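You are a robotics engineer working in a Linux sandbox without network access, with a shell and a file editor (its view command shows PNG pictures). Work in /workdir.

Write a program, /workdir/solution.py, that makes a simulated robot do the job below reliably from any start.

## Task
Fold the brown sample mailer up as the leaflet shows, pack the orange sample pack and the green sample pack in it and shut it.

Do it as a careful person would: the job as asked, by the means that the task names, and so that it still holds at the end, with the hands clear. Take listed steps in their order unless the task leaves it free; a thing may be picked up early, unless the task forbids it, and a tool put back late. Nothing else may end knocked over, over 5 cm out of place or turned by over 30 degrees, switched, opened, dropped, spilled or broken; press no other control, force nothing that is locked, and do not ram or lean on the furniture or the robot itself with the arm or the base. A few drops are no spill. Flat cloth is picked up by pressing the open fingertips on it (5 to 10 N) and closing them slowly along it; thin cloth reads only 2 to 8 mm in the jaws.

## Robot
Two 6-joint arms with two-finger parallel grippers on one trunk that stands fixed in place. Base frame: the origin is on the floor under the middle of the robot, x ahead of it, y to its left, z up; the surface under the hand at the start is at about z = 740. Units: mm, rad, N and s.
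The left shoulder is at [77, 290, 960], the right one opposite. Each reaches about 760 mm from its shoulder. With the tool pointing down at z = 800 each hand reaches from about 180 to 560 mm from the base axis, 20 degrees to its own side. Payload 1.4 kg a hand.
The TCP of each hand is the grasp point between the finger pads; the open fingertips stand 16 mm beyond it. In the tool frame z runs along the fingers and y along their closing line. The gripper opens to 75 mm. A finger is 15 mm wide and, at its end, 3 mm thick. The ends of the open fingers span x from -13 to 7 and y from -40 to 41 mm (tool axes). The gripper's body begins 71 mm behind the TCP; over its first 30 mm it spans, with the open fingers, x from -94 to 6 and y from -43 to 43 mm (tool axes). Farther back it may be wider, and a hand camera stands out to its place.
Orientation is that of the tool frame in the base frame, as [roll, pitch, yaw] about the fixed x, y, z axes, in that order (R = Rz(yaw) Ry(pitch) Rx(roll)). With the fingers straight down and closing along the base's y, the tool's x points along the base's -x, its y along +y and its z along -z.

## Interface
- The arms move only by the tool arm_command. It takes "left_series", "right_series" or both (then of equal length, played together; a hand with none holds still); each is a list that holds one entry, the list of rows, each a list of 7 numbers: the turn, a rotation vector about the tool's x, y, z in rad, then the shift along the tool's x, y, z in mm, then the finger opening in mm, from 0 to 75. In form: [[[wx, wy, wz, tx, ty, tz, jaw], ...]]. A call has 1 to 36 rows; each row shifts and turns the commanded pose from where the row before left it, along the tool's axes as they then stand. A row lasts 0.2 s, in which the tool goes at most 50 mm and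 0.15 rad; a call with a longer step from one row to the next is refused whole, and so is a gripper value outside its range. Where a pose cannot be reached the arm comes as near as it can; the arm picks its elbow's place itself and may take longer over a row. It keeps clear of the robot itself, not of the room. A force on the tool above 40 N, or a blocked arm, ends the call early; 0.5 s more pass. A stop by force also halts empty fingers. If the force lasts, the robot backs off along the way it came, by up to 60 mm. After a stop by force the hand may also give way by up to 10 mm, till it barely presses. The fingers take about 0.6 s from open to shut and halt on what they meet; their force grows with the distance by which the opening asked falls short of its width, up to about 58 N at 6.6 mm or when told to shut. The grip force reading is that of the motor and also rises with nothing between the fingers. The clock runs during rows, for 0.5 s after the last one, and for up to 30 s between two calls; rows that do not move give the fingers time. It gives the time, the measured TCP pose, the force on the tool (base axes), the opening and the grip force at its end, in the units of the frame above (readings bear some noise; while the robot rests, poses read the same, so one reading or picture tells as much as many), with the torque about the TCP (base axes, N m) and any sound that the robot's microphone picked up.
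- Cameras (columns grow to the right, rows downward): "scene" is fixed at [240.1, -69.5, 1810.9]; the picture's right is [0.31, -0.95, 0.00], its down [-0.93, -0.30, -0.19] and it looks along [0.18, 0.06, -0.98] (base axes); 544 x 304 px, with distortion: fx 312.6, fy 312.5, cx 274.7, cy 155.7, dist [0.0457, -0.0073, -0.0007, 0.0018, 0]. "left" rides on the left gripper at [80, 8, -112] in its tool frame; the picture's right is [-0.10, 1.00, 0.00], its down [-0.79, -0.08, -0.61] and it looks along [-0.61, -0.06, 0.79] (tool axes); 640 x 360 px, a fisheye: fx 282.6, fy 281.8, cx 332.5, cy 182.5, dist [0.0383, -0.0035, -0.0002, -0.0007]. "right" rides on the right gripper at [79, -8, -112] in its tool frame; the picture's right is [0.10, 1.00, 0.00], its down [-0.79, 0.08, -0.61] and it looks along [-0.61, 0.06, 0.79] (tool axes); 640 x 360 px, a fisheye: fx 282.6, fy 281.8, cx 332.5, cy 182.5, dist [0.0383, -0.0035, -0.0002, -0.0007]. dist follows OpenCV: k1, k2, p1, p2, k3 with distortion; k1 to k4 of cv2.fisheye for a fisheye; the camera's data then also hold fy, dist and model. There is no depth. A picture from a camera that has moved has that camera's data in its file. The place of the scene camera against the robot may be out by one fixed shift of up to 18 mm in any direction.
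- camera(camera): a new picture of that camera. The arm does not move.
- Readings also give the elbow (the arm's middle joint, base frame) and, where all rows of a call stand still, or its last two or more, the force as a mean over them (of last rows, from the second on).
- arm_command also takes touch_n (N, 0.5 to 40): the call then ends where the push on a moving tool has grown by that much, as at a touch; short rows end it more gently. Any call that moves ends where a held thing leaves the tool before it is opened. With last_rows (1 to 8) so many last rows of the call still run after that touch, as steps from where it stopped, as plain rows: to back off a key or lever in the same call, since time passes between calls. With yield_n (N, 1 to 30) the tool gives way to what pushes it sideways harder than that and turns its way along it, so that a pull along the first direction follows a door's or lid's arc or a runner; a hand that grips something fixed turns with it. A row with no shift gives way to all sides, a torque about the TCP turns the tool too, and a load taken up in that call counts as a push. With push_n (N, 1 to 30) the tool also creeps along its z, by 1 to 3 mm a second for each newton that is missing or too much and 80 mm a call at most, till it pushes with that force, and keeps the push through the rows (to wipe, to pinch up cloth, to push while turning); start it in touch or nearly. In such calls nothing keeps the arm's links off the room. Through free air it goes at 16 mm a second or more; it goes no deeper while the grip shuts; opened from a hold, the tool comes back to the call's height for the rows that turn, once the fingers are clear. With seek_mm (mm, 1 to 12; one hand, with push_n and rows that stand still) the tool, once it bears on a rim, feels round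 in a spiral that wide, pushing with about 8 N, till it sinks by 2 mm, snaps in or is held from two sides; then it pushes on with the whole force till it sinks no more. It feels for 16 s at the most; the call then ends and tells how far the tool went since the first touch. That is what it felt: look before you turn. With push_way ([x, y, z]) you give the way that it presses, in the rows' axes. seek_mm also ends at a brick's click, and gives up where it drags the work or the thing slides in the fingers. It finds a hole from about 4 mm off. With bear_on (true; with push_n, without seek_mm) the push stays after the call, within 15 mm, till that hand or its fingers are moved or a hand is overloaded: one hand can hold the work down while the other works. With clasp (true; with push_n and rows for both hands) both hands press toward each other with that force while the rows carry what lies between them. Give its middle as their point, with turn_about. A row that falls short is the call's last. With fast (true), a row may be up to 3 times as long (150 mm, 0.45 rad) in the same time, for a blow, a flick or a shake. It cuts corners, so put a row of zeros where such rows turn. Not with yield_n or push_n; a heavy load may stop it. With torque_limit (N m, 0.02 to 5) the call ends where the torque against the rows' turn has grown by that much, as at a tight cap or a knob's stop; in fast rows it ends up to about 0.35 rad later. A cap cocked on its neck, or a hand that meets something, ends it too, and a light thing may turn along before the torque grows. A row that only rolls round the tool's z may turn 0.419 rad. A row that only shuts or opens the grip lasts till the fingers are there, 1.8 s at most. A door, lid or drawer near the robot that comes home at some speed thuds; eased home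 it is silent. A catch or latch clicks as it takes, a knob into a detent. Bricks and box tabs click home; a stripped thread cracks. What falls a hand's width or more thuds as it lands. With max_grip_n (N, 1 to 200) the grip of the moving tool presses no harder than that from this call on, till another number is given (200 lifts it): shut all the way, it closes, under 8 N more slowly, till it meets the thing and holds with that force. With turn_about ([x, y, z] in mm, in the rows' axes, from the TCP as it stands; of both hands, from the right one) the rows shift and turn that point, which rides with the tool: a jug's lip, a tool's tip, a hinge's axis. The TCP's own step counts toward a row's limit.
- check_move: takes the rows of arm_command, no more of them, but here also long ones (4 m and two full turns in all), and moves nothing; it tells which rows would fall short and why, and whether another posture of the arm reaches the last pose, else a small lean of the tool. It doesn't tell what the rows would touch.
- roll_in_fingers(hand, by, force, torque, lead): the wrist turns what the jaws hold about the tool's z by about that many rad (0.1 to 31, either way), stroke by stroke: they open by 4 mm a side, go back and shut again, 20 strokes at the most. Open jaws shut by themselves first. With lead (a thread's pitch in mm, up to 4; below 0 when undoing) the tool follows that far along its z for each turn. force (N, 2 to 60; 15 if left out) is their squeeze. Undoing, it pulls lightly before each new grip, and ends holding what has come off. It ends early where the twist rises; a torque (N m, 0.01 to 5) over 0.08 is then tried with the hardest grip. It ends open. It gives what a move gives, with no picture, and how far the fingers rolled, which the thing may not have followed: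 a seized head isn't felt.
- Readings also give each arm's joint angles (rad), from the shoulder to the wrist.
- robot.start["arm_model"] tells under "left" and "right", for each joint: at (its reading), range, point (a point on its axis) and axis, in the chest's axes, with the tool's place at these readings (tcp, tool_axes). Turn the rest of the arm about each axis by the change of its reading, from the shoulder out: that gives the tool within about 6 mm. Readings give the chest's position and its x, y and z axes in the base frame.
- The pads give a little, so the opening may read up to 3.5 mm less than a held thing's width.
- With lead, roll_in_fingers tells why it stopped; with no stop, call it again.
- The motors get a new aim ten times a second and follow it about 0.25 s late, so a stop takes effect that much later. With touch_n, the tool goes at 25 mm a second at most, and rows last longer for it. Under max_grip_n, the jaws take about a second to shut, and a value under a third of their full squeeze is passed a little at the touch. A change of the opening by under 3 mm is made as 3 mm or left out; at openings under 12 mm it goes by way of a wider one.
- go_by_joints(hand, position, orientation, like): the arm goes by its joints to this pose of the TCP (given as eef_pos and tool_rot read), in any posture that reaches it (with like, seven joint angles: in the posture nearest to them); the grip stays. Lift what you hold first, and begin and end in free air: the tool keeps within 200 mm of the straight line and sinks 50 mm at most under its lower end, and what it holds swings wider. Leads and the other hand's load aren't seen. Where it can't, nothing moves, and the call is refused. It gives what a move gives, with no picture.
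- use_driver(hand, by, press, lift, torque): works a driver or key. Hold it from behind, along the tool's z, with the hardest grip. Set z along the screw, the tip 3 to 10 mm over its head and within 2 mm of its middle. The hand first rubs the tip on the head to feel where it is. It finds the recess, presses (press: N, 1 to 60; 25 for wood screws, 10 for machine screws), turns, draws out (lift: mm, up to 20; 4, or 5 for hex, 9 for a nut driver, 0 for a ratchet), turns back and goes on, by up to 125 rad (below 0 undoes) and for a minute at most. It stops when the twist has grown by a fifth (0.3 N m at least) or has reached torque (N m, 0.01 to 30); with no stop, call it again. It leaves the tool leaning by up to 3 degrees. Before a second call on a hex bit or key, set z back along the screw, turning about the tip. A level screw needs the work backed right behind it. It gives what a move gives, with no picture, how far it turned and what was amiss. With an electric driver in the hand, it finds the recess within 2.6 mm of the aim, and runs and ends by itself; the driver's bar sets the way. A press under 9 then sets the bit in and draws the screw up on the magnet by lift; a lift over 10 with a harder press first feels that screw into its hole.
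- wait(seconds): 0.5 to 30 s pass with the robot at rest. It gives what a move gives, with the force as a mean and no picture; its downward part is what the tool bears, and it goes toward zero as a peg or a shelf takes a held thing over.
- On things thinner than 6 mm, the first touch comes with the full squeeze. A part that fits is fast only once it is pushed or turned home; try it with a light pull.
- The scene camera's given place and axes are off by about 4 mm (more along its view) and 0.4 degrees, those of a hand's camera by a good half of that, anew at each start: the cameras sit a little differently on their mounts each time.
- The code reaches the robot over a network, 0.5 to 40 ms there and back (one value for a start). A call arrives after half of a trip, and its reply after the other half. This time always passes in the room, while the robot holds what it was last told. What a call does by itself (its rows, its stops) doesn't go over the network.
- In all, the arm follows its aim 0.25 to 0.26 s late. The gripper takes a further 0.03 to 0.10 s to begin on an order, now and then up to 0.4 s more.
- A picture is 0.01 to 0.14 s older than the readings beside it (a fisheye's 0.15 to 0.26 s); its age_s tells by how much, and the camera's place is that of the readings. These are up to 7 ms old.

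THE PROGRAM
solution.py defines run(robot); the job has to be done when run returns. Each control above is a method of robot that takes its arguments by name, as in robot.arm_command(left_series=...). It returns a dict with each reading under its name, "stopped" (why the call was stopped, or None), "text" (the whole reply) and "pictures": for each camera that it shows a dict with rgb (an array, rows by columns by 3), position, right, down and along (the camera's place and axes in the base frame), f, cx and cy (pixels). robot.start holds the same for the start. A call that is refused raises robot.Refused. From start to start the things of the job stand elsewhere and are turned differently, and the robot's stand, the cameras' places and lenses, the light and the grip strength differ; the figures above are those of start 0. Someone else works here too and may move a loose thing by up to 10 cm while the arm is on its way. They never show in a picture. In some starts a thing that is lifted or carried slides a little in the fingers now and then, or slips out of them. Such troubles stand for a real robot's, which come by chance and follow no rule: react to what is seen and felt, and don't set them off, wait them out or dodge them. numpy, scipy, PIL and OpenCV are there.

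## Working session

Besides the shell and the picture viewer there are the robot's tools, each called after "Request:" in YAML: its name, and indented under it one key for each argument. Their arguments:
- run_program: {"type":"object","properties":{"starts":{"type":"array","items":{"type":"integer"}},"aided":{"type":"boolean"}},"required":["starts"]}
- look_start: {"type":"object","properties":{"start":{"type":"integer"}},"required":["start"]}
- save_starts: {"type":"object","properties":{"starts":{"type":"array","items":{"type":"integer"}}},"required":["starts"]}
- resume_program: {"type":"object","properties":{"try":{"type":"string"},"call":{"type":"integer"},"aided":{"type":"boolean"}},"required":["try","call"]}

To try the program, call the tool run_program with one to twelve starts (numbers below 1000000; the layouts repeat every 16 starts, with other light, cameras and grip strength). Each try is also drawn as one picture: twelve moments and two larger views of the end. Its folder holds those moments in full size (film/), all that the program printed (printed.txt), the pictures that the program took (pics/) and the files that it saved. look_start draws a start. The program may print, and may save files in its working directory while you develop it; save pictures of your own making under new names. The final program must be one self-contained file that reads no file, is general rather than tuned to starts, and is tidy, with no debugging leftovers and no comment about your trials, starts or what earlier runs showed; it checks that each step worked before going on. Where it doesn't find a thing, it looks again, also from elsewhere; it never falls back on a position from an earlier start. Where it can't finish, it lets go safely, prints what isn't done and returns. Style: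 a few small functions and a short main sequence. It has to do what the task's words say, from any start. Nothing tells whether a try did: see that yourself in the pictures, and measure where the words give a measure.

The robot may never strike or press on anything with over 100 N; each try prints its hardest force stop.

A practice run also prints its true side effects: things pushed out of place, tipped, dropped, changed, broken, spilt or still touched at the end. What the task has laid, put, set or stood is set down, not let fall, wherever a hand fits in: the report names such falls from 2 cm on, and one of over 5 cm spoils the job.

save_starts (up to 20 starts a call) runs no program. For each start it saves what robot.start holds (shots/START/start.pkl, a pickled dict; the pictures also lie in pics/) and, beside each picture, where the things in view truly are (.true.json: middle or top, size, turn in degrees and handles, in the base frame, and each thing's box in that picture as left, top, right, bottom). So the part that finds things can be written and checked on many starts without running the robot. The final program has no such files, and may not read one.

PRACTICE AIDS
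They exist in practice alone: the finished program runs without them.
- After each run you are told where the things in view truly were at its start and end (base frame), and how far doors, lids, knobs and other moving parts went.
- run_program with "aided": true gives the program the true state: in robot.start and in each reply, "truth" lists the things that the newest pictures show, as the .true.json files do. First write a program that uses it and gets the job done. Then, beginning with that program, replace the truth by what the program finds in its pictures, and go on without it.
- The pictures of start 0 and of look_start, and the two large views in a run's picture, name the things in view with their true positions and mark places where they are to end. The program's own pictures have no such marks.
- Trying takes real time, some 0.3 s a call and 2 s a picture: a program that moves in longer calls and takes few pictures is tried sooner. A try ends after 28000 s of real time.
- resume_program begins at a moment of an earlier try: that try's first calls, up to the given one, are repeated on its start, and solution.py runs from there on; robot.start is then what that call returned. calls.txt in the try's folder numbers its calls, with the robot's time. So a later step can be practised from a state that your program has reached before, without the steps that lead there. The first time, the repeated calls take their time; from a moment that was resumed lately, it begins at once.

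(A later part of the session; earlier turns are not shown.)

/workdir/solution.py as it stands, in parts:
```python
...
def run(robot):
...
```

```bash
cd /workdir; mkdir -p src; cat > src/a_geom.py <<'EOF'
import cv2
import numpy as np
from scipy.ndimage import map_coordinates
from scipy.optimize import least_squares
from scipy.spatial.transform import Rotation

# ---------------------------------------------------------------- geometry

SIDE = {"left": 1, "right": -1}
TABLE = 740.0
CARD = 3.0
DOWN = np.diag([-1.0, 1.0, -1.0])
TIP = np.array([0.0, 0.0, 16.0])
norm = np.linalg.norm


def turn(vector):
    return Rotation.from_rotvec(vector).as_matrix()


def turn_vector(R):
    return Rotation.from_matrix(R).as_rotvec()


def rx(deg):
    c, s = np.cos(np.radians(deg)), np.sin(np.radians(deg))
    return np.array([[1, 0, 0], [0, c, -s], [0, s, c]])


def ry(deg):
    c, s = np.cos(np.radians(deg)), np.sin(np.radians(deg))
    return np.array([[c, 0, s], [0, 1, 0], [-s, 0, c]])


def rz(deg):
    c, s = np.cos(np.radians(deg)), np.sin(np.radians(deg))
    return np.array([[c, -s, 0], [s, c, 0], [0, 0, 1]])


def compose(a, b):
    """Poses are pairs (position, rotation matrix); b is given in a's frame."""
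    return a[0] + a[1] @ b[0], a[1] @ b[1]


def inverse(a):
    return -a[1].T @ a[0], a[1].T


# ---------------------------------------------------------------- arm model (joint angles in degrees)

JOINT_MIN = np.array([-148.0, -88, 2, -88, 2, -118])
JOINT_MAX = np.array([173.0, 118, 175, 88, 178, 118])
FLANGE = np.array([[0, 0, 1.0], [0, 1, 0], [-1, 0, 0]])


def chain(side, q):
    """The TCP pose, and a point on and the direction of each joint's axis."""
    r1 = rz(-side * q[0])
    r2 = r1 @ ry(q[1])
    r3 = r2 @ ry(q[2] - 90)
    r4 = r3 @ ry(q[3])
    r5 = r4 @ rz(side * (q[4] - 90))
    r6 = r5 @ rx(-side * q[5])
    points = np.cumsum([[60, 300 * side, 960], r1 @ [20, 0, 0], r2 @ [0, 0, 264], r3 @ [245, 0, 60],
                        r4 @ [74, 0, 0], [0, 0, 0]], axis=0)
    axes = np.array([[0, 0, -side], r1[:, 1], r1[:, 1], r1[:, 1], side * r4[:, 2], -side * r5[:, 0]])
    return (points[5] + r6 @ [166.3, 0, -44], r6 @ FLANGE), points, axes


def joints_for(side, pose):
    """Joint angles for a TCP pose, and the room left to the nearest limit (below 0: out of reach)."""
    p, R = pose
    wrist = p - R @ [44, 0, 166.3] - [60, 300 * side, 960]
    heading = np.degrees(np.arctan2(wrist[1], wrist[0]))
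    M = rz(-heading) @ R @ FLANGE.T
    yaw, pitch = np.degrees([np.arcsin(np.clip(M[1, 0], -1, 1)), np.arctan2(-M[2, 0], M[0, 0])])
    M = rz(-yaw) @ ry(-pitch) @ M
    roll = np.degrees(np.arctan2(M[2, 1], M[1, 1]))
    r, _, z = [np.hypot(wrist[0], wrist[1]) - 20, 0, wrist[2]] - ry(pitch) @ [74, 0, 0]
    a, b = 264.0, np.hypot(245, 60)
    d = np.hypot(r, z)
    shoulder = np.degrees(np.arctan2(r, z) - np.arccos(np.clip((a * a + d * d - b * b) / (2 * a * d), -1, 1)))
    elbow = np.degrees(np.arccos(np.clip((d * d - a * a - b * b) / (2 * a * b), -1, 1)) + np.arctan2(60, 245))
    q = np.array([-side * heading, shoulder, elbow, pitch - shoulder - elbow + 90, 90 + side * yaw, -side * roll])
    return q, min((q - JOINT_MIN).min(), (JOINT_MAX - q).min(), a + b - d)


def error_modes(side, q):
    """Columns: how each possible flaw of the arm shifts (mm) and turns (rad) the TCP."""
    (p, R), points, axes = chain(side, q)

    def twist(axis, centre):
        return np.radians(np.r_[np.cross(axis, p - centre), axis])

    masses = [1.25, 0.85, 0.46, 0.35, 0.6]
    centres = np.vstack([(points[1:4] + points[2:5]) / 2, points[4] + np.outer([20, 75], R[:, 2])])
    load = [axes[i] @ np.cross(masses[i - 1:] @ (centres[i - 1:] - points[i]), [0, 0, -0.00981]) for i in (1, 2, 3)]
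    offsets = [twist(a, c) for a, c in zip(axes, points)]
    shifts = [np.r_[a, 0, 0, 0] for a in [*R.T, *np.eye(3)]]
    leans = [twist(a, p) for a in R.T[:2]] + [twist(a, [350, 100 * side, 800]) for a in np.eye(3)]
    return np.array(offsets + shifts + leans + [offsets[i + 1] * (load[i] - m) for i, m in enumerate((7, 4, 0))]).T


ERROR_MEAN = np.r_[np.zeros(15), -1.3, 0, 0.1, 0.2, 0.6]
ERROR_SPREAD = np.r_[0.7, 1, 1.2, 2, 2, 3, [2.5] * 3, [6] * 3, 1.5, 1.5, 0.8, 0.8, 0.8, 0.07, 0.2, 0.5]


# ---------------------------------------------------------------- cameras

def given_pose(pic):
    u, _, v = np.linalg.svd(np.array([pic["right"], pic["down"], pic["along"]], float).T)
    return np.array(pic["position"], float), u @ v


def project(pic, pose, points):
    X, k = (np.asarray(points, float) - pose[0]) @ pose[1], pic["dist"]
    if pic["model"] == "fisheye":
        r = np.hypot(X[..., 0], X[..., 1]) + 1e-9
        t = np.arctan2(r, X[..., 2])
        g = t * np.polyval([*k[::-1], 1], np.minimum(t, 1.6) ** 2) / r
        x, y = X[..., 0] * g, X[..., 1] * g
    else:
        a, b = X[..., 0] / np.maximum(X[..., 2], 1), X[..., 1] / np.maximum(X[..., 2], 1)
        r2 = np.minimum(a * a + b * b, 3)
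        g = np.polyval([k[4], k[1], k[0], 1], r2)
        x = a * g + 2 * k[2] * a * b + k[3] * (r2 + 2 * a * a)
        y = b * g + 2 * k[3] * a * b + k[2] * (r2 + 2 * b * b)
    return np.stack([x * pic["f"] + pic["cx"], y * pic["fy"] + pic["cy"]], -1)


def rays(pic, pose, pixels):
    K = np.array([[pic["f"], 0, pic["cx"]], [0, pic["fy"], pic["cy"]], [0, 0, 1]])
    undistort = cv2.fisheye.undistortPoints if pic["model"] == "fisheye" else cv2.undistortPoints
    flat = undistort(np.array(pixels, float).reshape(-1, 1, 2), K, np.array(pic["dist"], float)).reshape(-1, 2)
    return np.c_[flat, np.ones(len(flat))] @ pose[1].T


def top_view(pic, pose, xs, ys, z):
    """The picture as it falls on a level plane: rows follow xs, columns ys."""
    X, Y = np.meshgrid(xs, ys, indexing="ij")
    uv = project(pic, pose, np.stack([X, Y, np.full(X.shape, z)], -1)).astype(np.float32)
    return cv2.remap(pic["rgb"], uv[..., 0], uv[..., 1], cv2.INTER_LINEAR)

EOF
cat > src/b_vision.py <<'EOF'

# ---------------------------------------------------------------- the flat blank
# Mailer frame: origin on the table under the middle of the floor panel, u toward the lid, v to the left.

HALF_OUTLINE = [(-113.5, 3), (-117, 8), (-124, 10), (-124, 94), (-122.2, 94.5), (-119.6, 127.3), (-106.3, 151.3),
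                (-68, 151.3), (-65, 148), (-63, 148), (-63, 161), (-59.1, 161.1), (-56, 227.8), (-46, 227.8),
                (-45, 231), (-21, 231), (-20, 227.8), (20, 227.8), (21, 231), (45, 231), (46, 227.8), (56, 227.8),
                (59.1, 161.1), (63, 161), (63, 148), (65, 148), (68, 151.3), (106.3, 151.3), (119.9, 127.3),
                (122.4, 94.5), (127.5, 93), (129, 98), (138, 112.5), (157.5, 129.2), (178.3, 140.4),
                (218.2, 140.4), (237.4, 87.3), (244, 86), (244.1, 82.8), (284, 81.8), (295, 74.6), (300.4, 62.5)]
OUTLINE = np.r_[HALF_OUTLINE, np.array(HALF_OUTLINE)[::-1] * [1, -1]]
SLOT = np.array([(-12.3, -2.2), (12.3, -2.2), (12.3, 2.2), (-12.3, 2.2)])
SLOTS = [SLOT + (u, v) for u in (-32.3, 32.3) for v in (-90.9, 90.9)]
MOUNT = {"left": (np.array([80.3, 7.8, -112]), turn(np.radians([-28.43, -31.39, 91.8]))),
         "right": (np.array([79.2, -8.5, -112]), turn(np.radians([-30.57, -27.74, 81.1])))}


def edge_samples(polygons, step=4.0):
    """Points along the polygons' sides, and the directions there that lead off the card."""
    points, normals = [], []
    for polygon in polygons:
        for a, b in zip(polygon, np.roll(polygon, -1, 0)):
            n = int(norm(b - a) // step)
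            for i in range(n):
                points.append([*(a + (b - a) * (i + 0.5) / n), CARD])
                normals.append(np.array([a[1] - b[1], b[0] - a[0], 0]) / norm(b - a))
    return np.array(points), np.array(normals)


def camera_mount(hand, pics):
    """The camera's pose in the tool frame, from where it sees the two open fingertips."""
    grey = np.max([p["rgb"].mean(2) for p in pics], 0).astype(np.float32)
    tips = []
    for y in (-39.6, 39.6):
        u, v = project(pics[0], MOUNT[hand], [6.5, y, 15.3]).astype(int)
        window = cv2.resize(grey[v - 22:v + 23, u - 22:u + 23], None, fx=5, fy=5, interpolation=cv2.INTER_CUBIC)
        dark = (window < (np.median(window) + window.min()) / 2).astype(np.uint8)
        _, labels, stats, _ = cv2.connectedComponentsWithStats(dark)
        rows, cols = np.nonzero(labels == 1 + stats[1:, 4].argmax())
        near = (rows > rows.min() + 5) & (rows < rows.min() + 25)
        tips.append([u - 22.4 + cols[near].mean() / 5, v - 22.4 + rows.min() / 5])
    d = rays(pics[0], MOUNT[hand], tips)
    depth = np.linalg.lstsq(np.c_[-d[0], d[1]], [0, 79.2, 0], rcond=None)[0]
    return [6.5, 0, 15.3] - depth @ d / 2, MOUNT[hand][1]


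def brownness(rgb):
    c = rgb.astype(np.float32)
    return (c[..., 0] - c[..., 2]) / (c.sum(-1) + 60)


def find_blank(pic, pose):
    """Rough place (x, y, yaw) of the flat blank in one picture, and how well its shape matches there."""
    res = 5.0
    xs, ys = np.arange(-150, 950, res), np.arange(-700, 700, res)
    view = top_view(pic, pose, xs, ys, TABLE + CARD)
    brown, seen = brownness(view), view.max(2) > 70
    brown = (np.clip((brown - np.percentile(brown[seen], 40)) / 0.05, 0, 1) * 2 - 1) * seen
    best = (-1, None)
    for yaw in range(-180, 180, 3):
        shape = cv2.fillPoly(np.zeros((141, 141), np.uint8),
                             [np.round((OUTLINE @ rz(yaw)[:2, :2].T)[:, ::-1] / res + 70).astype(np.int32)], 1)
        rim = cv2.dilate(shape, np.ones((9, 9))) - shape
        score = cv2.matchTemplate(brown.astype(np.float32), np.float32(shape / shape.sum() - rim / rim.sum()),
                                  cv2.TM_CCORR) / 2
        i, j = np.unravel_index(score.argmax(), score.shape)
        if score[i, j] > best[0]:
            best = score[i, j], np.array([xs[i + 70], ys[j + 70], yaw])
    return best[1], best[0]


def match_edges(pic, pose, points, normals, reach):
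    """For each model point the strongest brown-to-grey step within reach pixels along its normal."""
    c = cv2.GaussianBlur(pic["rgb"].astype(np.float32), (0, 0), 0.7)
    dark = cv2.morphologyEx(np.uint8(c[..., 0] < 110), cv2.MORPH_OPEN, np.ones((7, 7)))
    warmth = np.where(cv2.dilate(dark, np.ones((9, 9))), np.nan, c[..., 0] - c[..., 2])
    uv = project(pic, pose, points)
    n = (project(pic, pose, points + np.cross(normals, [0, 0, 1])) - uv)[:, ::-1] * [-1, 1]
    n *= (np.sign(((project(pic, pose, points + normals) - uv) * n).sum(1)) / norm(n, axis=1))[:, None]
    s = np.arange(-reach - 2, reach + 2.01, 0.5)
    X = uv[:, None] + n[:, None] * s[:, None]
    w = map_coordinates(warmth, [X[..., 1], X[..., 0]], order=1, cval=np.nan)
    step = np.nan_to_num(w[:, :-6] + w[:, 1:-5] + w[:, 2:-4] - w[:, 4:-2] - w[:, 5:-1] - w[:, 6:]) / 3
    i, k = np.arange(len(uv)), step[:, 1:-1].argmax(1) + 1
    a, b, c = step[i, k - 1], step[i, k], step[i, k + 1]
    offset = s[3 + k] + 0.25 * np.clip((c - a) / np.maximum(2 * b - a - c, 1e-6), -1, 1)
    return uv + n * offset[:, None], n, (b > 12) & (b >= np.maximum(a, c)) & (np.minimum(a, c) > 0)


def fit_camera(pic, pose, points, normals, reaches=(40, 25, 15, 8, 4, 2)):
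    """Camera pose in the mailer frame that lays the model's edges on the picture's; also the matches."""
    for reach in reaches:
        uv, n, ok = match_edges(pic, pose, points, normals, reach)

        def moved(x):
            return pose[0] + x[:3], turn(x[3:] / 300) @ pose[1]

        fit = least_squares(lambda x: np.r_[((project(pic, moved(x), points[ok]) - uv[ok]) * n[ok]).sum(1), x * 0.02],
                            np.zeros(6), loss="cauchy", f_scale=reach / 6)
        pose = moved(fit.x)
    ok[ok] = abs(fit.fun[:-6]) < 1
    return pose, (points[ok], uv[ok], n[ok])

EOF
cat > src/c_motion.py <<'EOF'

# ---------------------------------------------------------------- moving the hands

FRICTION = np.array([0.05, 0.27, 0.25, 0.52, 0.53, 0.5])


class Failed(Exception):
    pass


class Arm:
    """What one arm was last told, and how its true pose differs from the one that it reads."""

    def __init__(self, hand, state):
        self.hand, self.side = hand, SIDE[hand]
        self.flaws, self.mount = ERROR_MEAN.copy(), MOUNT[hand]
        self.jaw = float(np.clip(state[hand + "_finger_gap"], 0, 75))
        self.restart(state)

    def restart(self, state):
        self.told = self.read(state)
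        self.q = joints_for(self.side, self.told)[0]
        self.lead, self.trim = np.zeros(6), np.zeros(3)
        self.aim = self.true(self.told)

    def read(self, state):
        return (np.array(state[self.hand + "_eef_pos"], float),
                Rotation.from_euler("xyz", state[self.hand + "_tool_rot"]).as_matrix())

    def error(self, pose):
        return error_modes(self.side, joints_for(self.side, pose)[0]) @ self.flaws

    def true(self, read):
        e = self.error(read)
        return read[0] + e[:3], turn(e[3:]) @ read[1]

    def reading_for(self, pose):
        read = pose
        for _ in range(2):
            e = self.error(read)
            read = pose[0] - e[:3], turn(-e[3:]) @ pose[1]
        return read

    def row(self, pose, jaw):
        """The next row toward a true pose; each joint is led by as much as its friction holds it back."""
        p, R = self.reading_for(pose)
        q, room = joints_for(self.side, (p + self.trim, R))
        if room < 1:
            print("LIMIT", self.hand, q.round(), room.round(1), pose[0].round())  # DEV
        self.lead = np.clip(self.lead + (q - self.q) / 0.15, -1, 1)
        told = chain(self.side, np.clip(q + FRICTION * self.lead, JOINT_MIN + 0.5, JOINT_MAX - 0.5))[0]
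        shift, R = compose(inverse(self.told), told)
        self.told, self.q, self.aim, self.jaw = told, q, pose, jaw
        return [float(x) for x in (*turn_vector(R), *shift, jaw)]


class Cell:
    """The two arms and the mailer's place. Hand poses are those of the fingertips' middle in the mailer frame."""

    def __init__(self, robot):
        self.robot, self.state = robot, robot.start
        self.arms = {hand: Arm(hand, robot.start) for hand in SIDE}
        self.place = np.array([350.0, 0, 0])

    def frame(self, place=None):
        x, y, yaw = self.place if place is None else place
        return np.array([x, y, TABLE]), rz(yaw)

    def to_base(self, p, R):
        return compose(self.frame(), (np.asarray(p, float) - R @ TIP, R))

    def from_base(self, pose):
        p, R = compose(inverse(self.frame()), pose)
        return p + R @ TIP, R

    def aim(self, hand):
        return self.from_base(self.arms[hand].aim)

    def tip(self, hand):
        arm = self.arms[hand]
        return self.from_base(arm.true(arm.read(self.state)))

    def line(self, hand, stops, speed=100):
        """Rows' poses through the stops (position, rotation, opening); None keeps what was."""
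        (p0, R0), j0, path = self.aim(hand), self.arms[hand].jaw, []
        for p, R, j in stops:
            p, R, j = (old if new is None else new for old, new in ((p0, p), (R0, R), (j0, j)))
            w = turn_vector(R0.T @ R)
            n = int(max(norm(p - p0) / (0.2 * speed), norm(w) / min(0.11, 0.002 * speed))) + 1
            for t in np.arange(1, n + 1) / n:
                path.append((self.to_base(p0 + (p - p0) * t, R0 @ turn(w * t)), j0 + (j - j0) * t))
            p0, R0, j0 = np.asarray(p, float), R, j
        return path

    def swing(self, hand, pose, jaw):
        """Rows' poses that go by the joints to a TCP pose in the base frame."""
        arm = self.arms[hand]
        q0, q1 = (joints_for(arm.side, arm.reading_for(p))[0] for p in (arm.aim, pose))
        n = 1
        while True:
            poses = [chain(arm.side, q0 + (q1 - q0) * i / n)[0] for i in range(n + 1)]
            longest = max(max(norm(a[0] - b[0]) / 38, norm(turn_vector(a[1].T @ b[1])) / 0.115)
                          for a, b in zip(poses, poses[1:]))
            if longest <= 1:
                return [(arm.true(p), jaw) for p in poses[1:]]
            n = int(n * longest) + 1

    def play(self, paths, rest=0, **options):
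        n = max(map(len, paths.values())) + rest
        for first in range(0, n, 36):
            series = {hand + "_series": [[self.arms[hand].row(*path[min(i, len(path) - 1)])
                                          for i in range(first, min(n, first + 36))]] for hand, path in paths.items()}
            self.state = self.robot.arm_command(**series, **options)
            if self.state["stopped"]:
                for hand in paths:
                    self.arms[hand].restart(self.state)
                raise Failed("a move was stopped: %s" % self.state["stopped"])

    def go(self, hand, *stops, speed=100, rest=0, **options):
        self.play({hand: self.line(hand, stops, speed)}, rest, **options)

    def settle(self, hand, within=0.8, axes=(1, 1, 1)):
        """Trim the command till the fingertips rest where they are aimed."""
        arm = self.arms[hand]
        for _ in range(4):
            miss = (self.aim(hand)[0] - self.tip(hand)[0]) * axes
            if norm(miss) < within:
                break
            arm.trim = np.clip(arm.trim + 0.9 * self.frame()[1] @ miss, -8, 8)
            self.play({hand: [(arm.aim, arm.jaw)]}, rest=1)

    def picture(self, camera):
        return self.robot.camera(camera=camera)["pictures"][camera]


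def tool(yaw, pitch=0, roll=0):
    """Fingers down with the camera on the -u side, then leaned (pitch > 0: the tips toward the camera's side;
    roll > 0: the tips to the left as the camera sees it) and turned about the vertical."""
    return rz(yaw) @ rx(roll) @ ry(pitch) @ DOWN


def park(cell, *hands):
    cell.play({h: cell.swing(h, (np.array([290.0, 420 * SIDE[h], 970]), DOWN), 75) for h in hands})


def calibrate(cell):
    """Look at the flat blank from several poses of each hand; fit the arms' flaws and the blank's place."""
    points, normals = edge_samples([OUTLINE] + SLOTS)
    centre = compose(cell.frame(), (np.array([40.0, 0, 0]), DOWN))[0]
    views = []
    for hand, arm in cell.arms.items():
        shots = []
        for yaw, pitch, roll, distance in ((-90, -10, 0, 290), (-85, 15, 0, 260), (-40, 0, -20, 280), (0, 10, 0, 250),
                                           (50, 10, -20, 260), (70, 20, 0, 250)):
            R = tool(yaw * arm.side, pitch, roll * arm.side)
            p = centre - R @ [-0.42, 0, 0.9] * distance - R @ arm.mount[0]
            p[2] = max(p[2], TABLE + 80)
            for _ in range(40):
                if joints_for(arm.side, (p, R))[1] > 6:
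                    cell.play({hand: cell.swing(hand, (p, R), 75)}, rest=2)
                    shots.append((cell.picture(hand), arm.read(cell.state)))
                    break
                p[:2] += 0.02 * ([200, 300 * arm.side] - p[:2])
        park(cell, hand)
        arm.mount = camera_mount(hand, [pic for pic, _ in shots])
        for pic, read in shots:
            guess = compose(inverse(cell.frame()), compose(arm.true(read), arm.mount))
            _, matches = fit_camera(pic, guess, points, normals)
            print(hand, len(matches[0]), end="; ")  # DEV
            if len(matches[0]) > 90:
                views.append((hand, pic, read, error_modes(arm.side, joints_for(arm.side, read)[0]), matches))
                adjust(cell, views)


def adjust(cell, views):
    n = len(ERROR_MEAN)

    def flaws(x, hand):
        return ERROR_MEAN + ERROR_SPREAD * (x[3:3 + n] if hand == "left" else x[3 + n:])

    def residuals(x):
        out = [x[3:], x[:3] * cell.place_weight]
        for hand, pic, read, modes, (points, uv, normals) in views:
            e = modes @ flaws(x, hand)
            camera = compose((read[0] + e[:3], turn(e[3:]) @ read[1]), cell.arms[hand].mount)
            camera = compose(inverse(cell.frame(cell.place + x[:3])), camera)
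            out.append(((project(pic, camera, points) - uv) * normals).sum(1) / 2.5)
        return np.concatenate(out)

    x = least_squares(residuals, np.zeros(3 + 2 * n)).x
    cell.place = cell.place + x[:3]
    for hand, arm in cell.arms.items():
        arm.flaws = flaws(x, hand)

EOF
cat > dev/harness.py <<'EOF'

# ================= DEV HARNESS
import pickle, base64, traceback
np.set_printoptions(precision=1, suppress=True, linewidth=200)
REF={'left outer wall':(0,98.2),'right outer wall':(0,-98.2),'back wall':(61.5,0),'front wall':(-61.5,0)}
SHORT={'left outer wall':'Lo','left wall top':'Lt','left inner wall':'Li','right outer wall':'Ro','right wall top':'Rt','right inner wall':'Ri','front wall':'F','back wall':'B','left front ear':'LFe','right front ear':'RFe','left back ear':'LBe','right back ear':'RBe','lid':'lid','left lid wing':'Lw','right lid wing':'Rw','tuck flap':'T'}
class Spy:
    def __init__(s, robot, n=0):
        s.r=robot; s.start=robot.start; s.n=n; s.Refused=robot.Refused; s.truth=robot.start.get('truth'); s.pics=[]; s.cell=None
    def __getattr__(s, name):
        def f(**kw):
            r=getattr(s.r,name)(**kw); s.n+=1
            if r.get('truth'): s.truth=r['truth']
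            for k in r:
                if 'sound' in k or 'heard' in k: print('  [call %d %s: %s]'%(s.n,k,r[k]))
            if name=='camera':
                c=s.cell; h=kw['camera']
                s.pics.append(dict(n=s.n,cam=h,pic=r['pictures'][h],truth=r.get('truth'),cell=dump(c)))
            return r
        return f
def dump(c):
    d={k:v for k,v in c.__dict__.items() if k not in('robot','arms','state')}
    return pickle.dumps((d,{h:a.__dict__ for h,a in c.arms.items()},{k:v for k,v in c.state.items() if k not in('pictures','text','truth')}))
def true_place(truth):
    a=[];b=[]
    for t in truth or []:
        if t['name'][20:] in REF: a.append(REF[t['name'][20:]]); b.append(t['pivot'][:2])
        if t['name']=='brown sample mailer': m=t
    if not truth: return None
    if len(a)<3: return np.array([*m['centre'][:2],m['yaw']+90])
    a=np.array(a)@[1,1j];b=np.array(b)@[1,1j]; w=np.angle(((b-b.mean())*np.conj(a-a.mean())).sum()); c=b.mean()-np.exp(1j*w)*a.mean()
    return np.array([c.real,c.imag,np.degrees(w)])
def angles(c):
    return {SHORT[t['name'][20:]]:t['now'] for t in c.robot.truth or [] if t['name'][20:] in SHORT}
def show(c, label='', hands=(), cams=()):
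    for k in cams: c.picture(k)
    A=angles(c); m=[t for t in c.robot.truth or [] if t['name']=='brown sample mailer']
    s='%d %s:'%(c.robot.n,label)
    for h in hands:
        s+=' %s%s e%s f%s g%.0f'%(h[0].upper(),c.tip(h)[0],c.tip(h)[0]-c.aim(h)[0],np.round(c.state[h+'_wrist_force']).astype(int),c.state[h+'_finger_gap'])
    if m: s+=' |box %s z%d t%d|'%((true_place(c.robot.truth)-c.place),m[0]['centre'][2]-741,m[0]['tilt'])
    print(' '.join(s.split()),' '.join('%s=%d'%(k,A[k]) for k in SHORT.values() if k in A and abs(A[k])>0))
def run_stages(robot, stages, saved=None):
    spy=Spy(robot); c=Cell(spy); spy.cell=c; ck={}
    if saved:
        n,blob=pickle.loads(base64.b64decode(saved)); d,arms,st=pickle.loads(blob)
        c.__dict__.update(d); spy.n=n; c.state=st
        for h in arms: c.arms[h].__dict__.update(arms[h])
    try:
        for name in stages:
            print('==',name,'call',spy.n,'t',c.state['time'])
            eval(name if '(' in name else name+'(c)')
            c.state=spy.wait(seconds=0.5)
            ck[name]=(spy.n,dump(c)); show(c,'after '+name)
    except Exception:
        print(traceback.format_exc()[-900:])
    pickle.dump(ck,open('ck.pkl','wb')); pickle.dump(spy.pics,open('pics.pkl','wb'))
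EOF
cat > dev/build.py <<'EOF'
# usage: build.py [-r rundir stage] stage1 stage2 ...
import sys,glob,pickle,base64,os
a=sys.argv[1:]; saved=None
if a[0]=='-r':
    ck=pickle.load(open(glob.glob(f'runs/{a[1]}*')[0]+'/ck.pkl','rb')); print('resume',os.path.basename(glob.glob(f'runs/{a[1]}*')[0]),'call',ck[a[2]][0])
    saved=base64.b64encode(pickle.dumps(ck[a[2]])).decode(); a=a[3:]
s=''.join(open(f).read() for f in sorted(glob.glob('src/*.py'))+['dev/harness.py','dev/exp.py'])
s+=f'\ndef run(robot):\n    run_stages(robot,{a!r},{saved!r})\n'
compile(s,'solution.py','exec'); open('solution.py','w').write(s)
EOF
cat > dev/load.py <<'EOF'
import glob,sys,json
for _f in sorted(glob.glob('/workdir/src/*.py'))+['/workdir/dev/harness.py']: exec(compile(open(_f).read(),_f,'exec'))
EOF
cat > dev/exp.py <<'EOF'

def begin(c):
    park(c,'left','right')
    pic=c.picture('scene'); place,score=find_blank(pic,given_pose(pic)); print(place,score,true_place(c.robot.truth))
    c.place=true_place(c.robot.truth); c.place_weight=np.array([3,3,1])
    calibrate(c)
    for h,a in c.arms.items(): print(h,a.mount[0],a.flaws)
    print(c.place)
def press_test(c):
    for h in SIDE:
        s=SIDE[h]; R=tool(0)
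        c.play({h:c.swing(h,c.to_base([0,40*s,50],R),0)})
        c.go(h,([0,40*s,10],R,0)); show(c,'arr',[h])
        for i in range(3):
            arm=c.arms[h]; arm.trim+=0.9*c.frame()[1]@(c.aim(h)[0]-c.tip(h)[0]); c.play({h:[(arm.aim,0)]},rest=1); show(c,'settle',[h])
        for z in (7,5,3,1,-1,-4,-8,-14,-20):
            c.go(h,([0,40*s,z],R,0),speed=20,rest=2); show(c,z,[h])
        c.go(h,([0,40*s,50],R,0)); park(c,h)
EOF
python3 - <<'EOF'
exec(open('dev/load.py').read())
import time
for i in range(16):
    st=pickle.load(open(f'shots/{i}/start.pkl','rb')); pic=st['pictures']['scene']; t=time.time()
    p,sc=find_blank(pic,given_pose(pic)); print(i,p-true_place(json.load(open(f'shots/{i}/pics/000_scene.true.json'))['things']),round(sc,2),end='; ')
EOF
python3 dev/build.py begin press_test
```

```text
0 [-2.5 11.8 -0.4] 0.74; 1 [ 1.2 10.   1.3] 0.77; 2 [10.9 -3.9  0.3] 0.69; 3 [ 3.2 11.  -0.2] 0.6; 4 [13.5  7.5 -0.5] 0.56; 5 [ 7.  14.5  1.6] 0.62; 6 [ 7.   5.  -0.5] 0.75; 7 [10.5  7.8 -0. ] 0.71; 8 [16.2  4.2 -1.4] 0.72; 9 [-7.  6. -1.] 0.7; 10 [ 4.5  4.2 -0.6] 0.66; 11 [ 5.5 10.5 -1.7] 0.64; 12 [ 5.  11.2 -0.9] 0.85; 13 [ 5. -9.  1.] 0.78; 14 [-10.8   6.2   1.3] 0.78; 15 [ 9.5 -3.5 -0.5] 0.61; 
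```

Request:
run_program:
  starts: [0]
  aided: true

```text
start 0: the program ran to its end; ended at 87 s after 62 calls; force stops 0; side effects: none; picture: runs/005_start0/film.png
truly, at the start (base frame, mm): brown sample mailer middle [307.0, -7.0, 741.0], turned -90.0 degrees; orange sample pack middle [333.0, 301.0, 749.0], turned -58.0 degrees; brown sample mailer inside top [311.0, -7.0, 743.0], turned -90.0 degrees; green sample pack middle [406.0, -346.0, 749.0], turned 161.0 degrees; brown sample mailer left outer wall middle [306.0, 123.0, 741.0], turned to 0.0 degrees (shut 90.0, open 0.0); brown sample mailer left wall top middle [306.0, 158.0, 741.0], turned to 0.0 degrees (shut 90.0, open 0.0); brown sample mailer right wall top middle [308.0, -172.0, 741.0], turned to 0.0 degrees (shut 90.0, open 0.0); brown sample mailer right inner wall middle [308.0, -206.0, 741.0], turned to 0.0 degrees (shut 90.0, open 0.0); brown sample mailer right outer wall middle [308.0, -137.0, 741.0], turned to 0.0 degrees (shut 90.0, open 0.0); brown sample mailer left inner wall middle [306.0, 192.0, 741.0], turned to 0.0 degrees (shut 90.0, open 0.0); brown sample mailer right back ear middle [400.0, -129.0, 741.0], turned to 0.0 degrees (shut 90.0, open 0.0); brown sample mailer left back ear middle [398.0, 116.0, 741.0], turned to 0.0 degrees (shut 90.0, open 0.0); brown sample mailer left front ear middle [215.0, 115.0, 741.0], turned to -0.0 degrees (shut 90.0, open 0.0); brown sample mailer right front ear middle [216.0, -130.0, 741.0], turned to -0.0 degrees (shut 90.0, open 0.0); brown sample mailer right lid wing middle [493.0, -116.0, 741.0], turned to 0.0 degrees (shut 90.0, open 0.0); brown sample mailer back wall middle [400.0, -6.0, 741.0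], turned to -0.0 degrees (shut 90.0, open 0.0)
truly, at the end (base frame, mm): brown sample mailer middle [307.0, -7.0, 741.0], turned -90.0 degrees; orange sample pack middle [333.0, 301.0, 749.0], turned -58.0 degrees; brown sample mailer inside top [311.0, -7.0, 743.0], turned -90.0 degrees; green sample pack middle [406.0, -346.0, 749.0], turned 161.0 degrees; brown sample mailer right inner wall middle [308.0, -206.0, 742.0], turned to -0.0 degrees (shut 90.0, open 0.0); brown sample mailer left inner wall middle [306.0, 192.0, 742.0], turned to -0.0 degrees (shut 90.0, open 0.0); brown sample mailer right wall top middle [308.0, -172.0, 742.0], turned to -0.0 degrees (shut 90.0, open 0.0); brown sample mailer left wall top middle [306.0, 158.0, 742.0], turned to -0.0 degrees (shut 90.0, open 0.0); brown sample mailer right outer wall middle [308.0, -137.0, 742.0], turned to 0.0 degrees (shut 90.0, open 0.0); brown sample mailer right front ear middle [216.0, -130.0, 742.0], turned to 0.0 degrees (shut 90.0, open 0.0); brown sample mailer left outer wall middle [306.0, 123.0, 742.0], turned to 0.0 degrees (shut 90.0, open 0.0); brown sample mailer right back ear middle [399.0, -129.0, 742.0], turned to 0.0 degrees (shut 90.0, open 0.0); brown sample mailer left front ear middle [215.0, 115.0, 742.0], turned to 0.0 degrees (shut 90.0, open 0.0); brown sample mailer left back ear middle [398.0, 116.0, 742.0], turned to 0.0 degrees (shut 90.0, open 0.0); brown sample mailer right lid wing middle [493.0, -116.0, 742.0], turned to 0.0 degrees (shut 90.0, open 0.0); brown sample mailer left lid wing middle [492.0, 105.0, 742.0], turned to 0.0 degrees (shut 90.0, open 0.0)
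truly, parts that move: brown sample mailer left outer wall turns from 90 (shut) to 0 (open) degrees: 0 at the start, 0 to 0 on the way, 0 at the end; brown sample mailer left wall top turns from 90 (shut) to 0 (open) degrees: 0 at the start, 0 to 0 on the way, -0 at the end; brown sample mailer right wall top turns from 90 (shut) to 0 (open) degrees: 0 at the start, 0 to 0 on the way, -0 at the end; brown sample mailer right inner wall turns from 90 (shut) to 0 (open) degrees: 0 at the start, 0 to 0 on the way, -0 at the end; brown sample mailer right outer wall turns from 90 (shut) to 0 (open) degrees: 0 at the start, 0 to 0 on the way, 0 at the end; brown sample mailer left inner wall turns from 90 (shut) to 0 (open) degrees: 0 at the start, 0 to 0 on the way, -0 at the end; brown sample mailer right back ear turns from 90 (shut) to 0 (open) degrees: 0 at the start, 0 to 0 on the way, 0 at the end; brown sample mailer left back ear turns from 90 (shut) to 0 (open) degrees: 0 at the start, 0 to 0 on the way, 0 at the end
-6.5 -108.2] [  0.4  -0.5  -0.2  -2.7   0.4  -2.4  -1.4  -0.4  -3.7 -10.5  -0.6  -6.9  -0.    0.2  -0.5   0.4  -0.    0.1   0.5   1. ]
[307.1  -7.    1.1]
29 after begin: |box [-0.1 -0. -1.1] z0 t0| 
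== press_test call 29 t 42.1
31 arr: L[-3.1 41.9 9.8] e[-3.1 1.9 -0.2] f[0 1 1] g0 |box [ 0.4 0.2 -0.7] z0 t0| 
32 settle: L[ 2.2 38.3 9.3] e[ 2.2 -1.7 -0.7] f[-3 3 2] g0 |box [ 0.4 0.2 -0.7] z0 t0| 
33 settle: L[-0.7 40.7 9.2] e[-0.7 0.7 -0.8] f[ 3 -2 -1] g0 |box [ 0.4 0.2 -0.7] z0 t0| 
34 settle: L[-0.1 39.9 10.6] e[-0.1 -0.1 0.6] f[ 0 1 -3] g0 |box [ 0.4 0.2 -0.7] z0 t0| 
35 7: L[ 0.6 39.3 8.1] e[ 0.6 -0.7 1.1] f[-1 1 2] g0 |box [ 0.4 0.2 -0.7] z0 t0| 
36 5: L[ 0.7 39.5 6. ] e[ 0.7 -0.5 1. ] f[0 0 1] g0 |box [ 0.4 0.2 -0.7] z0 t0| 
37 3: L[ 0.2 39.8 3.7] e[ 0.2 -0.2 0.7] f[0 1 2] g0 |box [ 0.4 0.2 -0.7] z0 t0| 
38 1: L[-0.4 39.9 1.5] e[-0.4 -0.1 0.5] f[0 0 6] g0 |box [ 0.4 0.2 -0.7] z0 t0| 
39 -1: L[-0.6 39.9 1.3] e[-0.6 -0.1 2.3] f[1 0 8] g0 |box [ 0.4 0.2 -0.7] z0 t0| 
40 -4: L[-0.7 39.8 0.8] e[-0.7 -0.2 4.8] f[-1 2 15] g0 |box [ 0.4 0.2 -0.7] z0 t0| 
41 -8: L[-1.3 40.1 -0. ] e[-1.3 0.1 8. ] f[ 1 2 23] g0 |box [ 0.4 0.2 -0.7] z0 t0| 
42 -14: L[-3.7 42.1 -3.1] e[-3.7 2.1 10.9] f[ 2 2 30] g0 |box [ 0.4 0.2 -0.7] z0 t0| 
43 -20: L[-5.1 42.9 -5.4] e[-5.1 2.9 14.6] f[ 3 2 33] g0 |box [ 0.4 0.2 -0.7] z0 t0| 
47 arr: R[ -3.8 -42.9 11.7] e[-3.8 -2.9 1.7] f[0 0 2] g0 |box [ 0.4 0.2 -0.7] z0 t0| 
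48 settle: R[ 3.2 -37.9 9.9] e[ 3.2 2.1 -0.1] f[-3 -2 1] g0 |box [ 0.4 0.2 -0.7] z0 t0| 
49 settle: R[ 0.7 -39.6 8.7] e[ 0.7 0.4 -1.3] f[ 4 2 -1] g0 |box [ 0.4 0.2 -0.7] z0 t0| 
50 settle: R[ 0.3 -39. 11.8] e[0.3 1. 1.8] f[-2 -2 1] g0 |box [ 0.4 0.2 -0.7] z0 t0| 
51 7: R[ -0.6 -40.1 6.6] e[-0.6 -0.1 -0.4] f[ 0 -1 3] g0 |box [ 0.4 0.2 -0.7] z0 t0| 
52 5: R[ -0.2 -40.4 4.5] e[-0.2 -0.4 -0.5] f[ 0 -1 1] g0 |box [ 0.4 0.2 -0.7] z0 t0| 
53 3: R[ -0.4 -40.2 2.5] e[-0.4 -0.2 -0.5] f[-1 -2 2] g0 |box [ 0.4 0.2 -0.7] z0 t0| 
54 1: R[ -0. -41. 1.9] e[-0. -1. 0.9] f[0 0 8] g0 |box [ 0.4 0.2 -0.7] z0 t0| 
55 -1: R[ -0.4 -41. 1.5] e[-0.4 -1. 2.5] f[ 4 2 13] g0 |box [ 0.4 0.2 -0.7] z0 t0| 
56 -4: R[ -0.4 -40.9 1.1] e[-0.4 -0.9 5.1] f[ 0 -1 17] g0 |box [ 0.4 0.2 -0.7] z0 t0| 
57 -8: R[ -1.1 -40.5 0.3] e[-1.1 -0.5 8.3] f[ 1 -2 23] g0 |box [ 0.4 0.2 -0.7] z0 t0| 
58 -14: R[ -4.3 -42.7 -2.9] e[-4.3 -2.7 11.1] f[ 2 -1 30] g0 |box [ 0.4 0.2 -0.7] z0 t0| 
59 -20: R[ -5.3 -43.6 -5. ] e[-5.3 -3.6 15. ] f[ 5 -2 38] g0 |box [ 0.4 0.2 -0.7] z0 t0| 
62 after press_test: |box [-0.1 -0. -1.1] z0 t0|
```

```bash
cd /workdir; cat >> dev/exp.py <<'EOF'
def at(p,R,off,j): return (np.array(p,float)-R@np.array(off,float),R,j)
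def hold(c,h,u,v,R=None,j=0,z=-2):
    R=tool(0) if R is None else R
    c.play({h:c.swing(h,c.to_base([u,v,100],R),j)})
    c.go(h,([u,v,8],R,j)); c.settle(h,1.5); c.go(h,([u,v,z],R,j),speed=25); show(c,'hold',[h])
def scoop_test(c):
    hold(c,'left',0,60,tool(-60))
    h='right'
    for name,R,off,j in [('closed vert',tool(0),[0,3,0],0),('closed roll25',tool(0,0,25),[0,-3,0],0),('open30',tool(0,0,30),[0,-40,0],75),('open55',tool(0,0,55),[0,-40,0],75),('edge',tool(-80,5),[6,0,0],0)]:
        print(name)
        p,_,_=at([0,-242,50],R,off,j)
        c.play({h:c.swing(h,c.to_base(p,R),j)})
        c.go(h,at([0,-242,5],R,off,j)); c.settle(h,1.2)
        c.go(h,at([0,-240,-1.5],R,off,j),speed=20); show(c,'down',[h])
        for v,z in [(-228,-1.5),(-224,-1.5),(-223,4),(-222,12),(-220,25)]:
            c.go(h,at([0,v,z],R,off,j),speed=20); show(c,(v,z),[h])
        c.picture(h)
        c.go(h,at([0,-245,30],R,off,j),at([0,-245,60],R,off,j)); show(c,'off')
EOF
python3 dev/build.py -r 005 begin scoop_test
```

```text
resume 005_start0 call 29
```

Request:
resume_program:
  try: "005_start0"
  call: 29
  aided: true

```text
start 0: the program ran to its end; ended at 118 s after 70 calls; force stops 0; side effects: sample mailer is still touched; picture: runs/006_start0/film.png
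truly, at the start (base frame, mm): brown sample mailer middle [307.0, -7.0, 741.0], turned -90.0 degrees; orange sample pack middle [333.0, 301.0, 749.0], turned -58.0 degrees; brown sample mailer inside top [311.0, -7.0, 743.0], turned -90.0 degrees; green sample pack middle [406.0, -346.0, 749.0], turned 161.0 degrees; brown sample mailer left outer wall middle [306.0, 123.0, 741.0], turned to 0.0 degrees (shut 90.0, open 0.0); brown sample mailer left wall top middle [306.0, 158.0, 741.0], turned to 0.0 degrees (shut 90.0, open 0.0); brown sample mailer right wall top middle [308.0, -172.0, 741.0], turned to 0.0 degrees (shut 90.0, open 0.0); brown sample mailer right inner wall middle [308.0, -206.0, 741.0], turned to 0.0 degrees (shut 90.0, open 0.0); brown sample mailer right outer wall middle [308.0, -137.0, 741.0], turned to 0.0 degrees (shut 90.0, open 0.0); brown sample mailer left inner wall middle [306.0, 192.0, 741.0], turned to 0.0 degrees (shut 90.0, open 0.0); brown sample mailer right back ear middle [400.0, -129.0, 741.0], turned to 0.0 degrees (shut 90.0, open 0.0); brown sample mailer left back ear middle [398.0, 116.0, 741.0], turned to 0.0 degrees (shut 90.0, open 0.0); brown sample mailer left front ear middle [215.0, 115.0, 741.0], turned to -0.0 degrees (shut 90.0, open 0.0); brown sample mailer right front ear middle [216.0, -130.0, 741.0], turned to -0.0 degrees (shut 90.0, open 0.0); brown sample mailer right lid wing middle [493.0, -116.0, 741.0], turned to 0.0 degrees (shut 90.0, open 0.0); brown sample mailer back wall middle [400.0, -6.0, 741.0], turned to -0.0 degrees (shut 90.0, open 0.0)
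truly, at the end (base frame, mm): brown sample mailer middle [308.0, -2.0, 741.0], turned -90.0 degrees; orange sample pack middle [333.0, 301.0, 749.0], turned -58.0 degrees; brown sample mailer inside top [312.0, -2.0, 743.0], turned -90.0 degrees; green sample pack middle [406.0, -346.0, 749.0], turned 161.0 degrees; brown sample mailer left outer wall middle [307.0, 128.0, 741.0], turned to 0.0 degrees (shut 90.0, open 0.0); brown sample mailer right inner wall middle [308.0, -201.0, 744.0], turned to 1.3 degrees (shut 90.0, open 0.0); brown sample mailer left wall top middle [307.0, 163.0, 742.0], turned to -0.0 degrees (shut 90.0, open 0.0); brown sample mailer front wall middle [215.0, -2.0, 742.0], turned to 0.0 degrees (shut 90.0, open 0.0); brown sample mailer left front ear middle [215.0, 120.0, 742.0], turned to 0.0 degrees (shut 90.0, open 0.0); brown sample mailer left back ear middle [399.0, 121.0, 742.0], turned to 0.0 degrees (shut 90.0, open 0.0); brown sample mailer back wall middle [401.0, -1.0, 741.0], turned to 0.0 degrees (shut 90.0, open 0.0); brown sample mailer right wall top middle [308.0, -166.0, 742.0], turned to 1.2 degrees (shut 90.0, open 0.0); brown sample mailer left inner wall middle [307.0, 198.0, 742.0], turned to -0.0 degrees (shut 90.0, open 0.0); brown sample mailer right outer wall middle [308.0, -132.0, 742.0], turned to 0.4 degrees (shut 90.0, open 0.0); brown sample mailer right front ear middle [216.0, -124.0, 742.0], turned to 0.0 degrees (shut 90.0, open 0.0); brown sample mailer right back ear middle [400.0, -124.0, 742.0], turned to 0.0 degrees (shut 90.0, open 0.0)
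truly, parts that move: brown sample mailer left outer wall turns from 90 (shut) to 0 (open) degrees: 0 at the start, 0 to 0 on the way, 0 at the end; brown sample mailer left wall top turns from 90 (shut) to 0 (open) degrees: 0 at the start, 0 to 0 on the way, -0 at the end; brown sample mailer right wall top turns from 90 (shut) to 0 (open) degrees: 0 at the start, 0 to 1.7 on the way, 1.2 at the end; brown sample mailer right inner wall turns from 90 (shut) to 0 (open) degrees: 0 at the start, 0 to 1.5 on the way, 1.3 at the end; brown sample mailer right outer wall turns from 90 (shut) to 0 (open) degrees: 0 at the start, 0 to 2.4 on the way, 0.4 at the end; brown sample mailer left inner wall turns from 90 (shut) to 0 (open) degrees: 0 at the start, 0 to 0 on the way, -0 at the end; brown sample mailer right back ear turns from 90 (shut) to 0 (open) degrees: 0 at the start, 0 to 0 on the way, 0 at the end; brown sample mailer left back ear turns from 90 (shut) to 0 (open) degrees: 0 at the start, 0 to 0 on the way, 0 at the end
5): R[ -3.7 -235.6 -1.2] e[ -3.7 -14.3 -0.9] f[ 0 -13 14] g0 |box [ 0.4 0.5 -0.7] z0 t0| 
55 (-223, 4): R[ -2.8 -230.6 1.1] e[ -2.8 -10.3 -4.2] f[ 0 -5 -4] g0 |box [ 0.4 1. -0.9] z0 t0| 
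56 (-222, 12): R[ -0.2 -220.6 12.3] e[-0.2 -1.4 -1. ] f[ 0 0 -3] g0 |box [ 0.4 1. -0.9] z0 t0| 
57 (-220, 25): R[ 0.5 -218.3 27.4] e[ 0.5 -1. 1.1] f[ 2 0 -2] g0 |box [ 0.4 1. -0.9] z0 t0| 
59 off: |box [ 0.4 1. -0.9] z0 t0| 
open30
65 down: R[ -0.9 -206.1 19.2] e[-0.9 -0.8 0.7] f[-1 -1 3] g75 |box [ 0.4 1. -0.9] z0 t0| 
66 (-228, -1.5): R[ -1.6 -200.8 17.4] e[-1.6 -7.4 -1.1] f[ 1 -7 6] g75 |box [ 0.4 1. -0.9] z0 t0| 
67 (-224, -1.5): R[ -1.5 -200. 16.7] e[ -1.5 -10.6 -1.8] f[ 1 -8 9] g75 |box [ 0.4 1. -0.9] z0 t0| 
68 (-223, 4): R[ -0.8 -193.9 20.8] e[-0.8 -5.6 -3.2] f[ 0 -2 -3] g75 |box [ 0.4 1. -0.9] z0 t0| 
69 (-222, 12): R[ 1.1 -187.9 31. ] e[ 1.1 -0.5 -1. ] f[ 0 -1 -2] g75 |box [ 0.4 1. -0.9] z0 t0| 
70 (-220, 25): R[ 1.2 -187. 44. ] e[ 1.2 -1.6 -1. ] f[-1 0 -3] g75 |box [ 0.4 1. -0.9] z0 t0| 
72 off: |box [ 0.4 1. -0.9] z0 t0| 
open55
79 down: R[ -1.8 -217.1 31.4] e[-1.8 -0.1 0.2] f[ 0 -2 2] g75 |box [ 0.4 1.2 -0.9] z0 t0| 
80 (-228, -1.5): R[ -2.2 -208.2 30.5] e[-2.2 -3.1 -0.8] f[ 1 -9 1] g75 |box [ 0.4 2.5 -0.7] z0 t0| 
81 (-224, -1.5): R[ -2. -205.1 30.6] e[-2. -4. -0.6] f[ 2 -8 2] g75 |box [ 0.4 5. -0.9] z0 t0| 
82 (-223, 4): R[ -2.3 -204.3 31.8] e[-2.3 -4.3 -5. ] f[ 0 -7 -4] g75 |box [ 0.4 5.5 -0.7] z0 t0| Rt=0 Ri=0
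83 (-222, 12): R[ -2.5 -203.7 40.1] e[-2.5 -4.7 -4.7] f[ 1 -3 -3] g75 |box [ 0.4 5.5 -0.7] z0 t0| Ro=2 Rt=1 Ri=1
84 (-220, 25): R[ -2.2 -197.9 56.9] e[-2.2 -0.9 -0.9] f[ 2 -2 -2] g75 |box [ 0.4 5.5 -0.7] z0 t0| Ro=0 Rt=1 Ri=1
86 off: |box [ 0.4 5.5 -0.7] z0 t0| Ro=0 Rt=1 Ri=1
edge
91 down: R[ -0.6 -246.3 -0.4] e[-1.7 -0.4 1.7] f[ 0 -3 12] g0 |box [ 0.4 5.5 -0.7] z0 t0| Ro=0 Rt=1 Ri=1
92 (-228, -1.5): R[ -1.1 -244.2 -0.9] e[ -2.2 -10.3 1.1] f[ -1 -11 27] g0 |box [ 0.4 5.5 -0.7] z0 t0| Ro=0 Rt=1 Ri=1
93 (-224, -1.5): R[ -3.5 -243.6 -2.1] e[ -4.6 -13.7 -0.1] f[ -1 -13 29] g0 |box [ 0.4 5.5 -0.7] z0 t0| Ro=0 Rt=1 Ri=1
94 (-223, 4): R[ -0.5 -234.7 2. ] e[-1.6 -5.8 -1.5] f[-2 -1 1] g0 |box [ 0.4 5.5 -0.7] z0 t0| Ro=0 Rt=1 Ri=1
95 (-222, 12): R[ 1.8 -230.8 10.5] e[ 0.7 -3. -0.9] f[ 0 -1 -3] g0 |box [ 0.4 5.5 -0.7] z0 t0| Ro=0 Rt=1 Ri=1
96 (-220, 25): R[ 1.5 -228.3 23.9] e[ 0.5 -2.4 -0.6] f[ 0 0 -2] g0 |box [ 0.4 5.5 -0.7] z0 t0| Ro=0 Rt=1 Ri=1
98 off: |box [ 0.4 5.5 -0.7] z0 t0| Ro=0 Rt=1 Ri=1
99 after scoop_test: |box [ 0.4 5.5 -0.7] z0 t0| Ro=0 Rt=1 Ri=1
```

```bash
cd /workdir; cat >> dev/exp.py <<'EOF'
def touch(c,h,z0=None,step=1.0,f=6,n=14):
    p,R=c.aim(h)
    for i in range(n):
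        p=p-[0,0,step]; c.go(h,(p,None,None),speed=20,rest=2)
        if c.state[h+'_wrist_force'][2]>f: break
    show(c,'touch',[h]); return p
def fold_test(c):
    hold(c,'left',0,60,tool(-60),z=-5)
    h='right'; R=tool(0,0,40); off=[0,-40,0]; j=75
    p,_,_=at([0,-234,50],R,off,j)
    c.play({h:c.swing(h,c.to_base(p,R),j)})
    c.go(h,at([0,-234,3],R,off,j)); c.settle(h,1.2)
    z0=(touch(c,h)+R@off)[2]; print(z0)
    for v,z in [(-234,z0+2.5),(-228,z0+2.5),(-223,z0+2.5),(-222,z0+5),(-220,z0+8),(-218,z0+12),(-214,z0+18),(-208,z0+26),(-200,35)]:
        c.go(h,at([0,v,z],R,off,j),speed=20); show(c,(v,round(z)),[h])
    c.picture(h); c.picture('left')
    c.go(h,at([0,-245,20],R,off,j)); show(c,'off')
EOF
python3 dev/build.py -r 005 begin fold_test
```

```text
resume 005_start0 call 29
```

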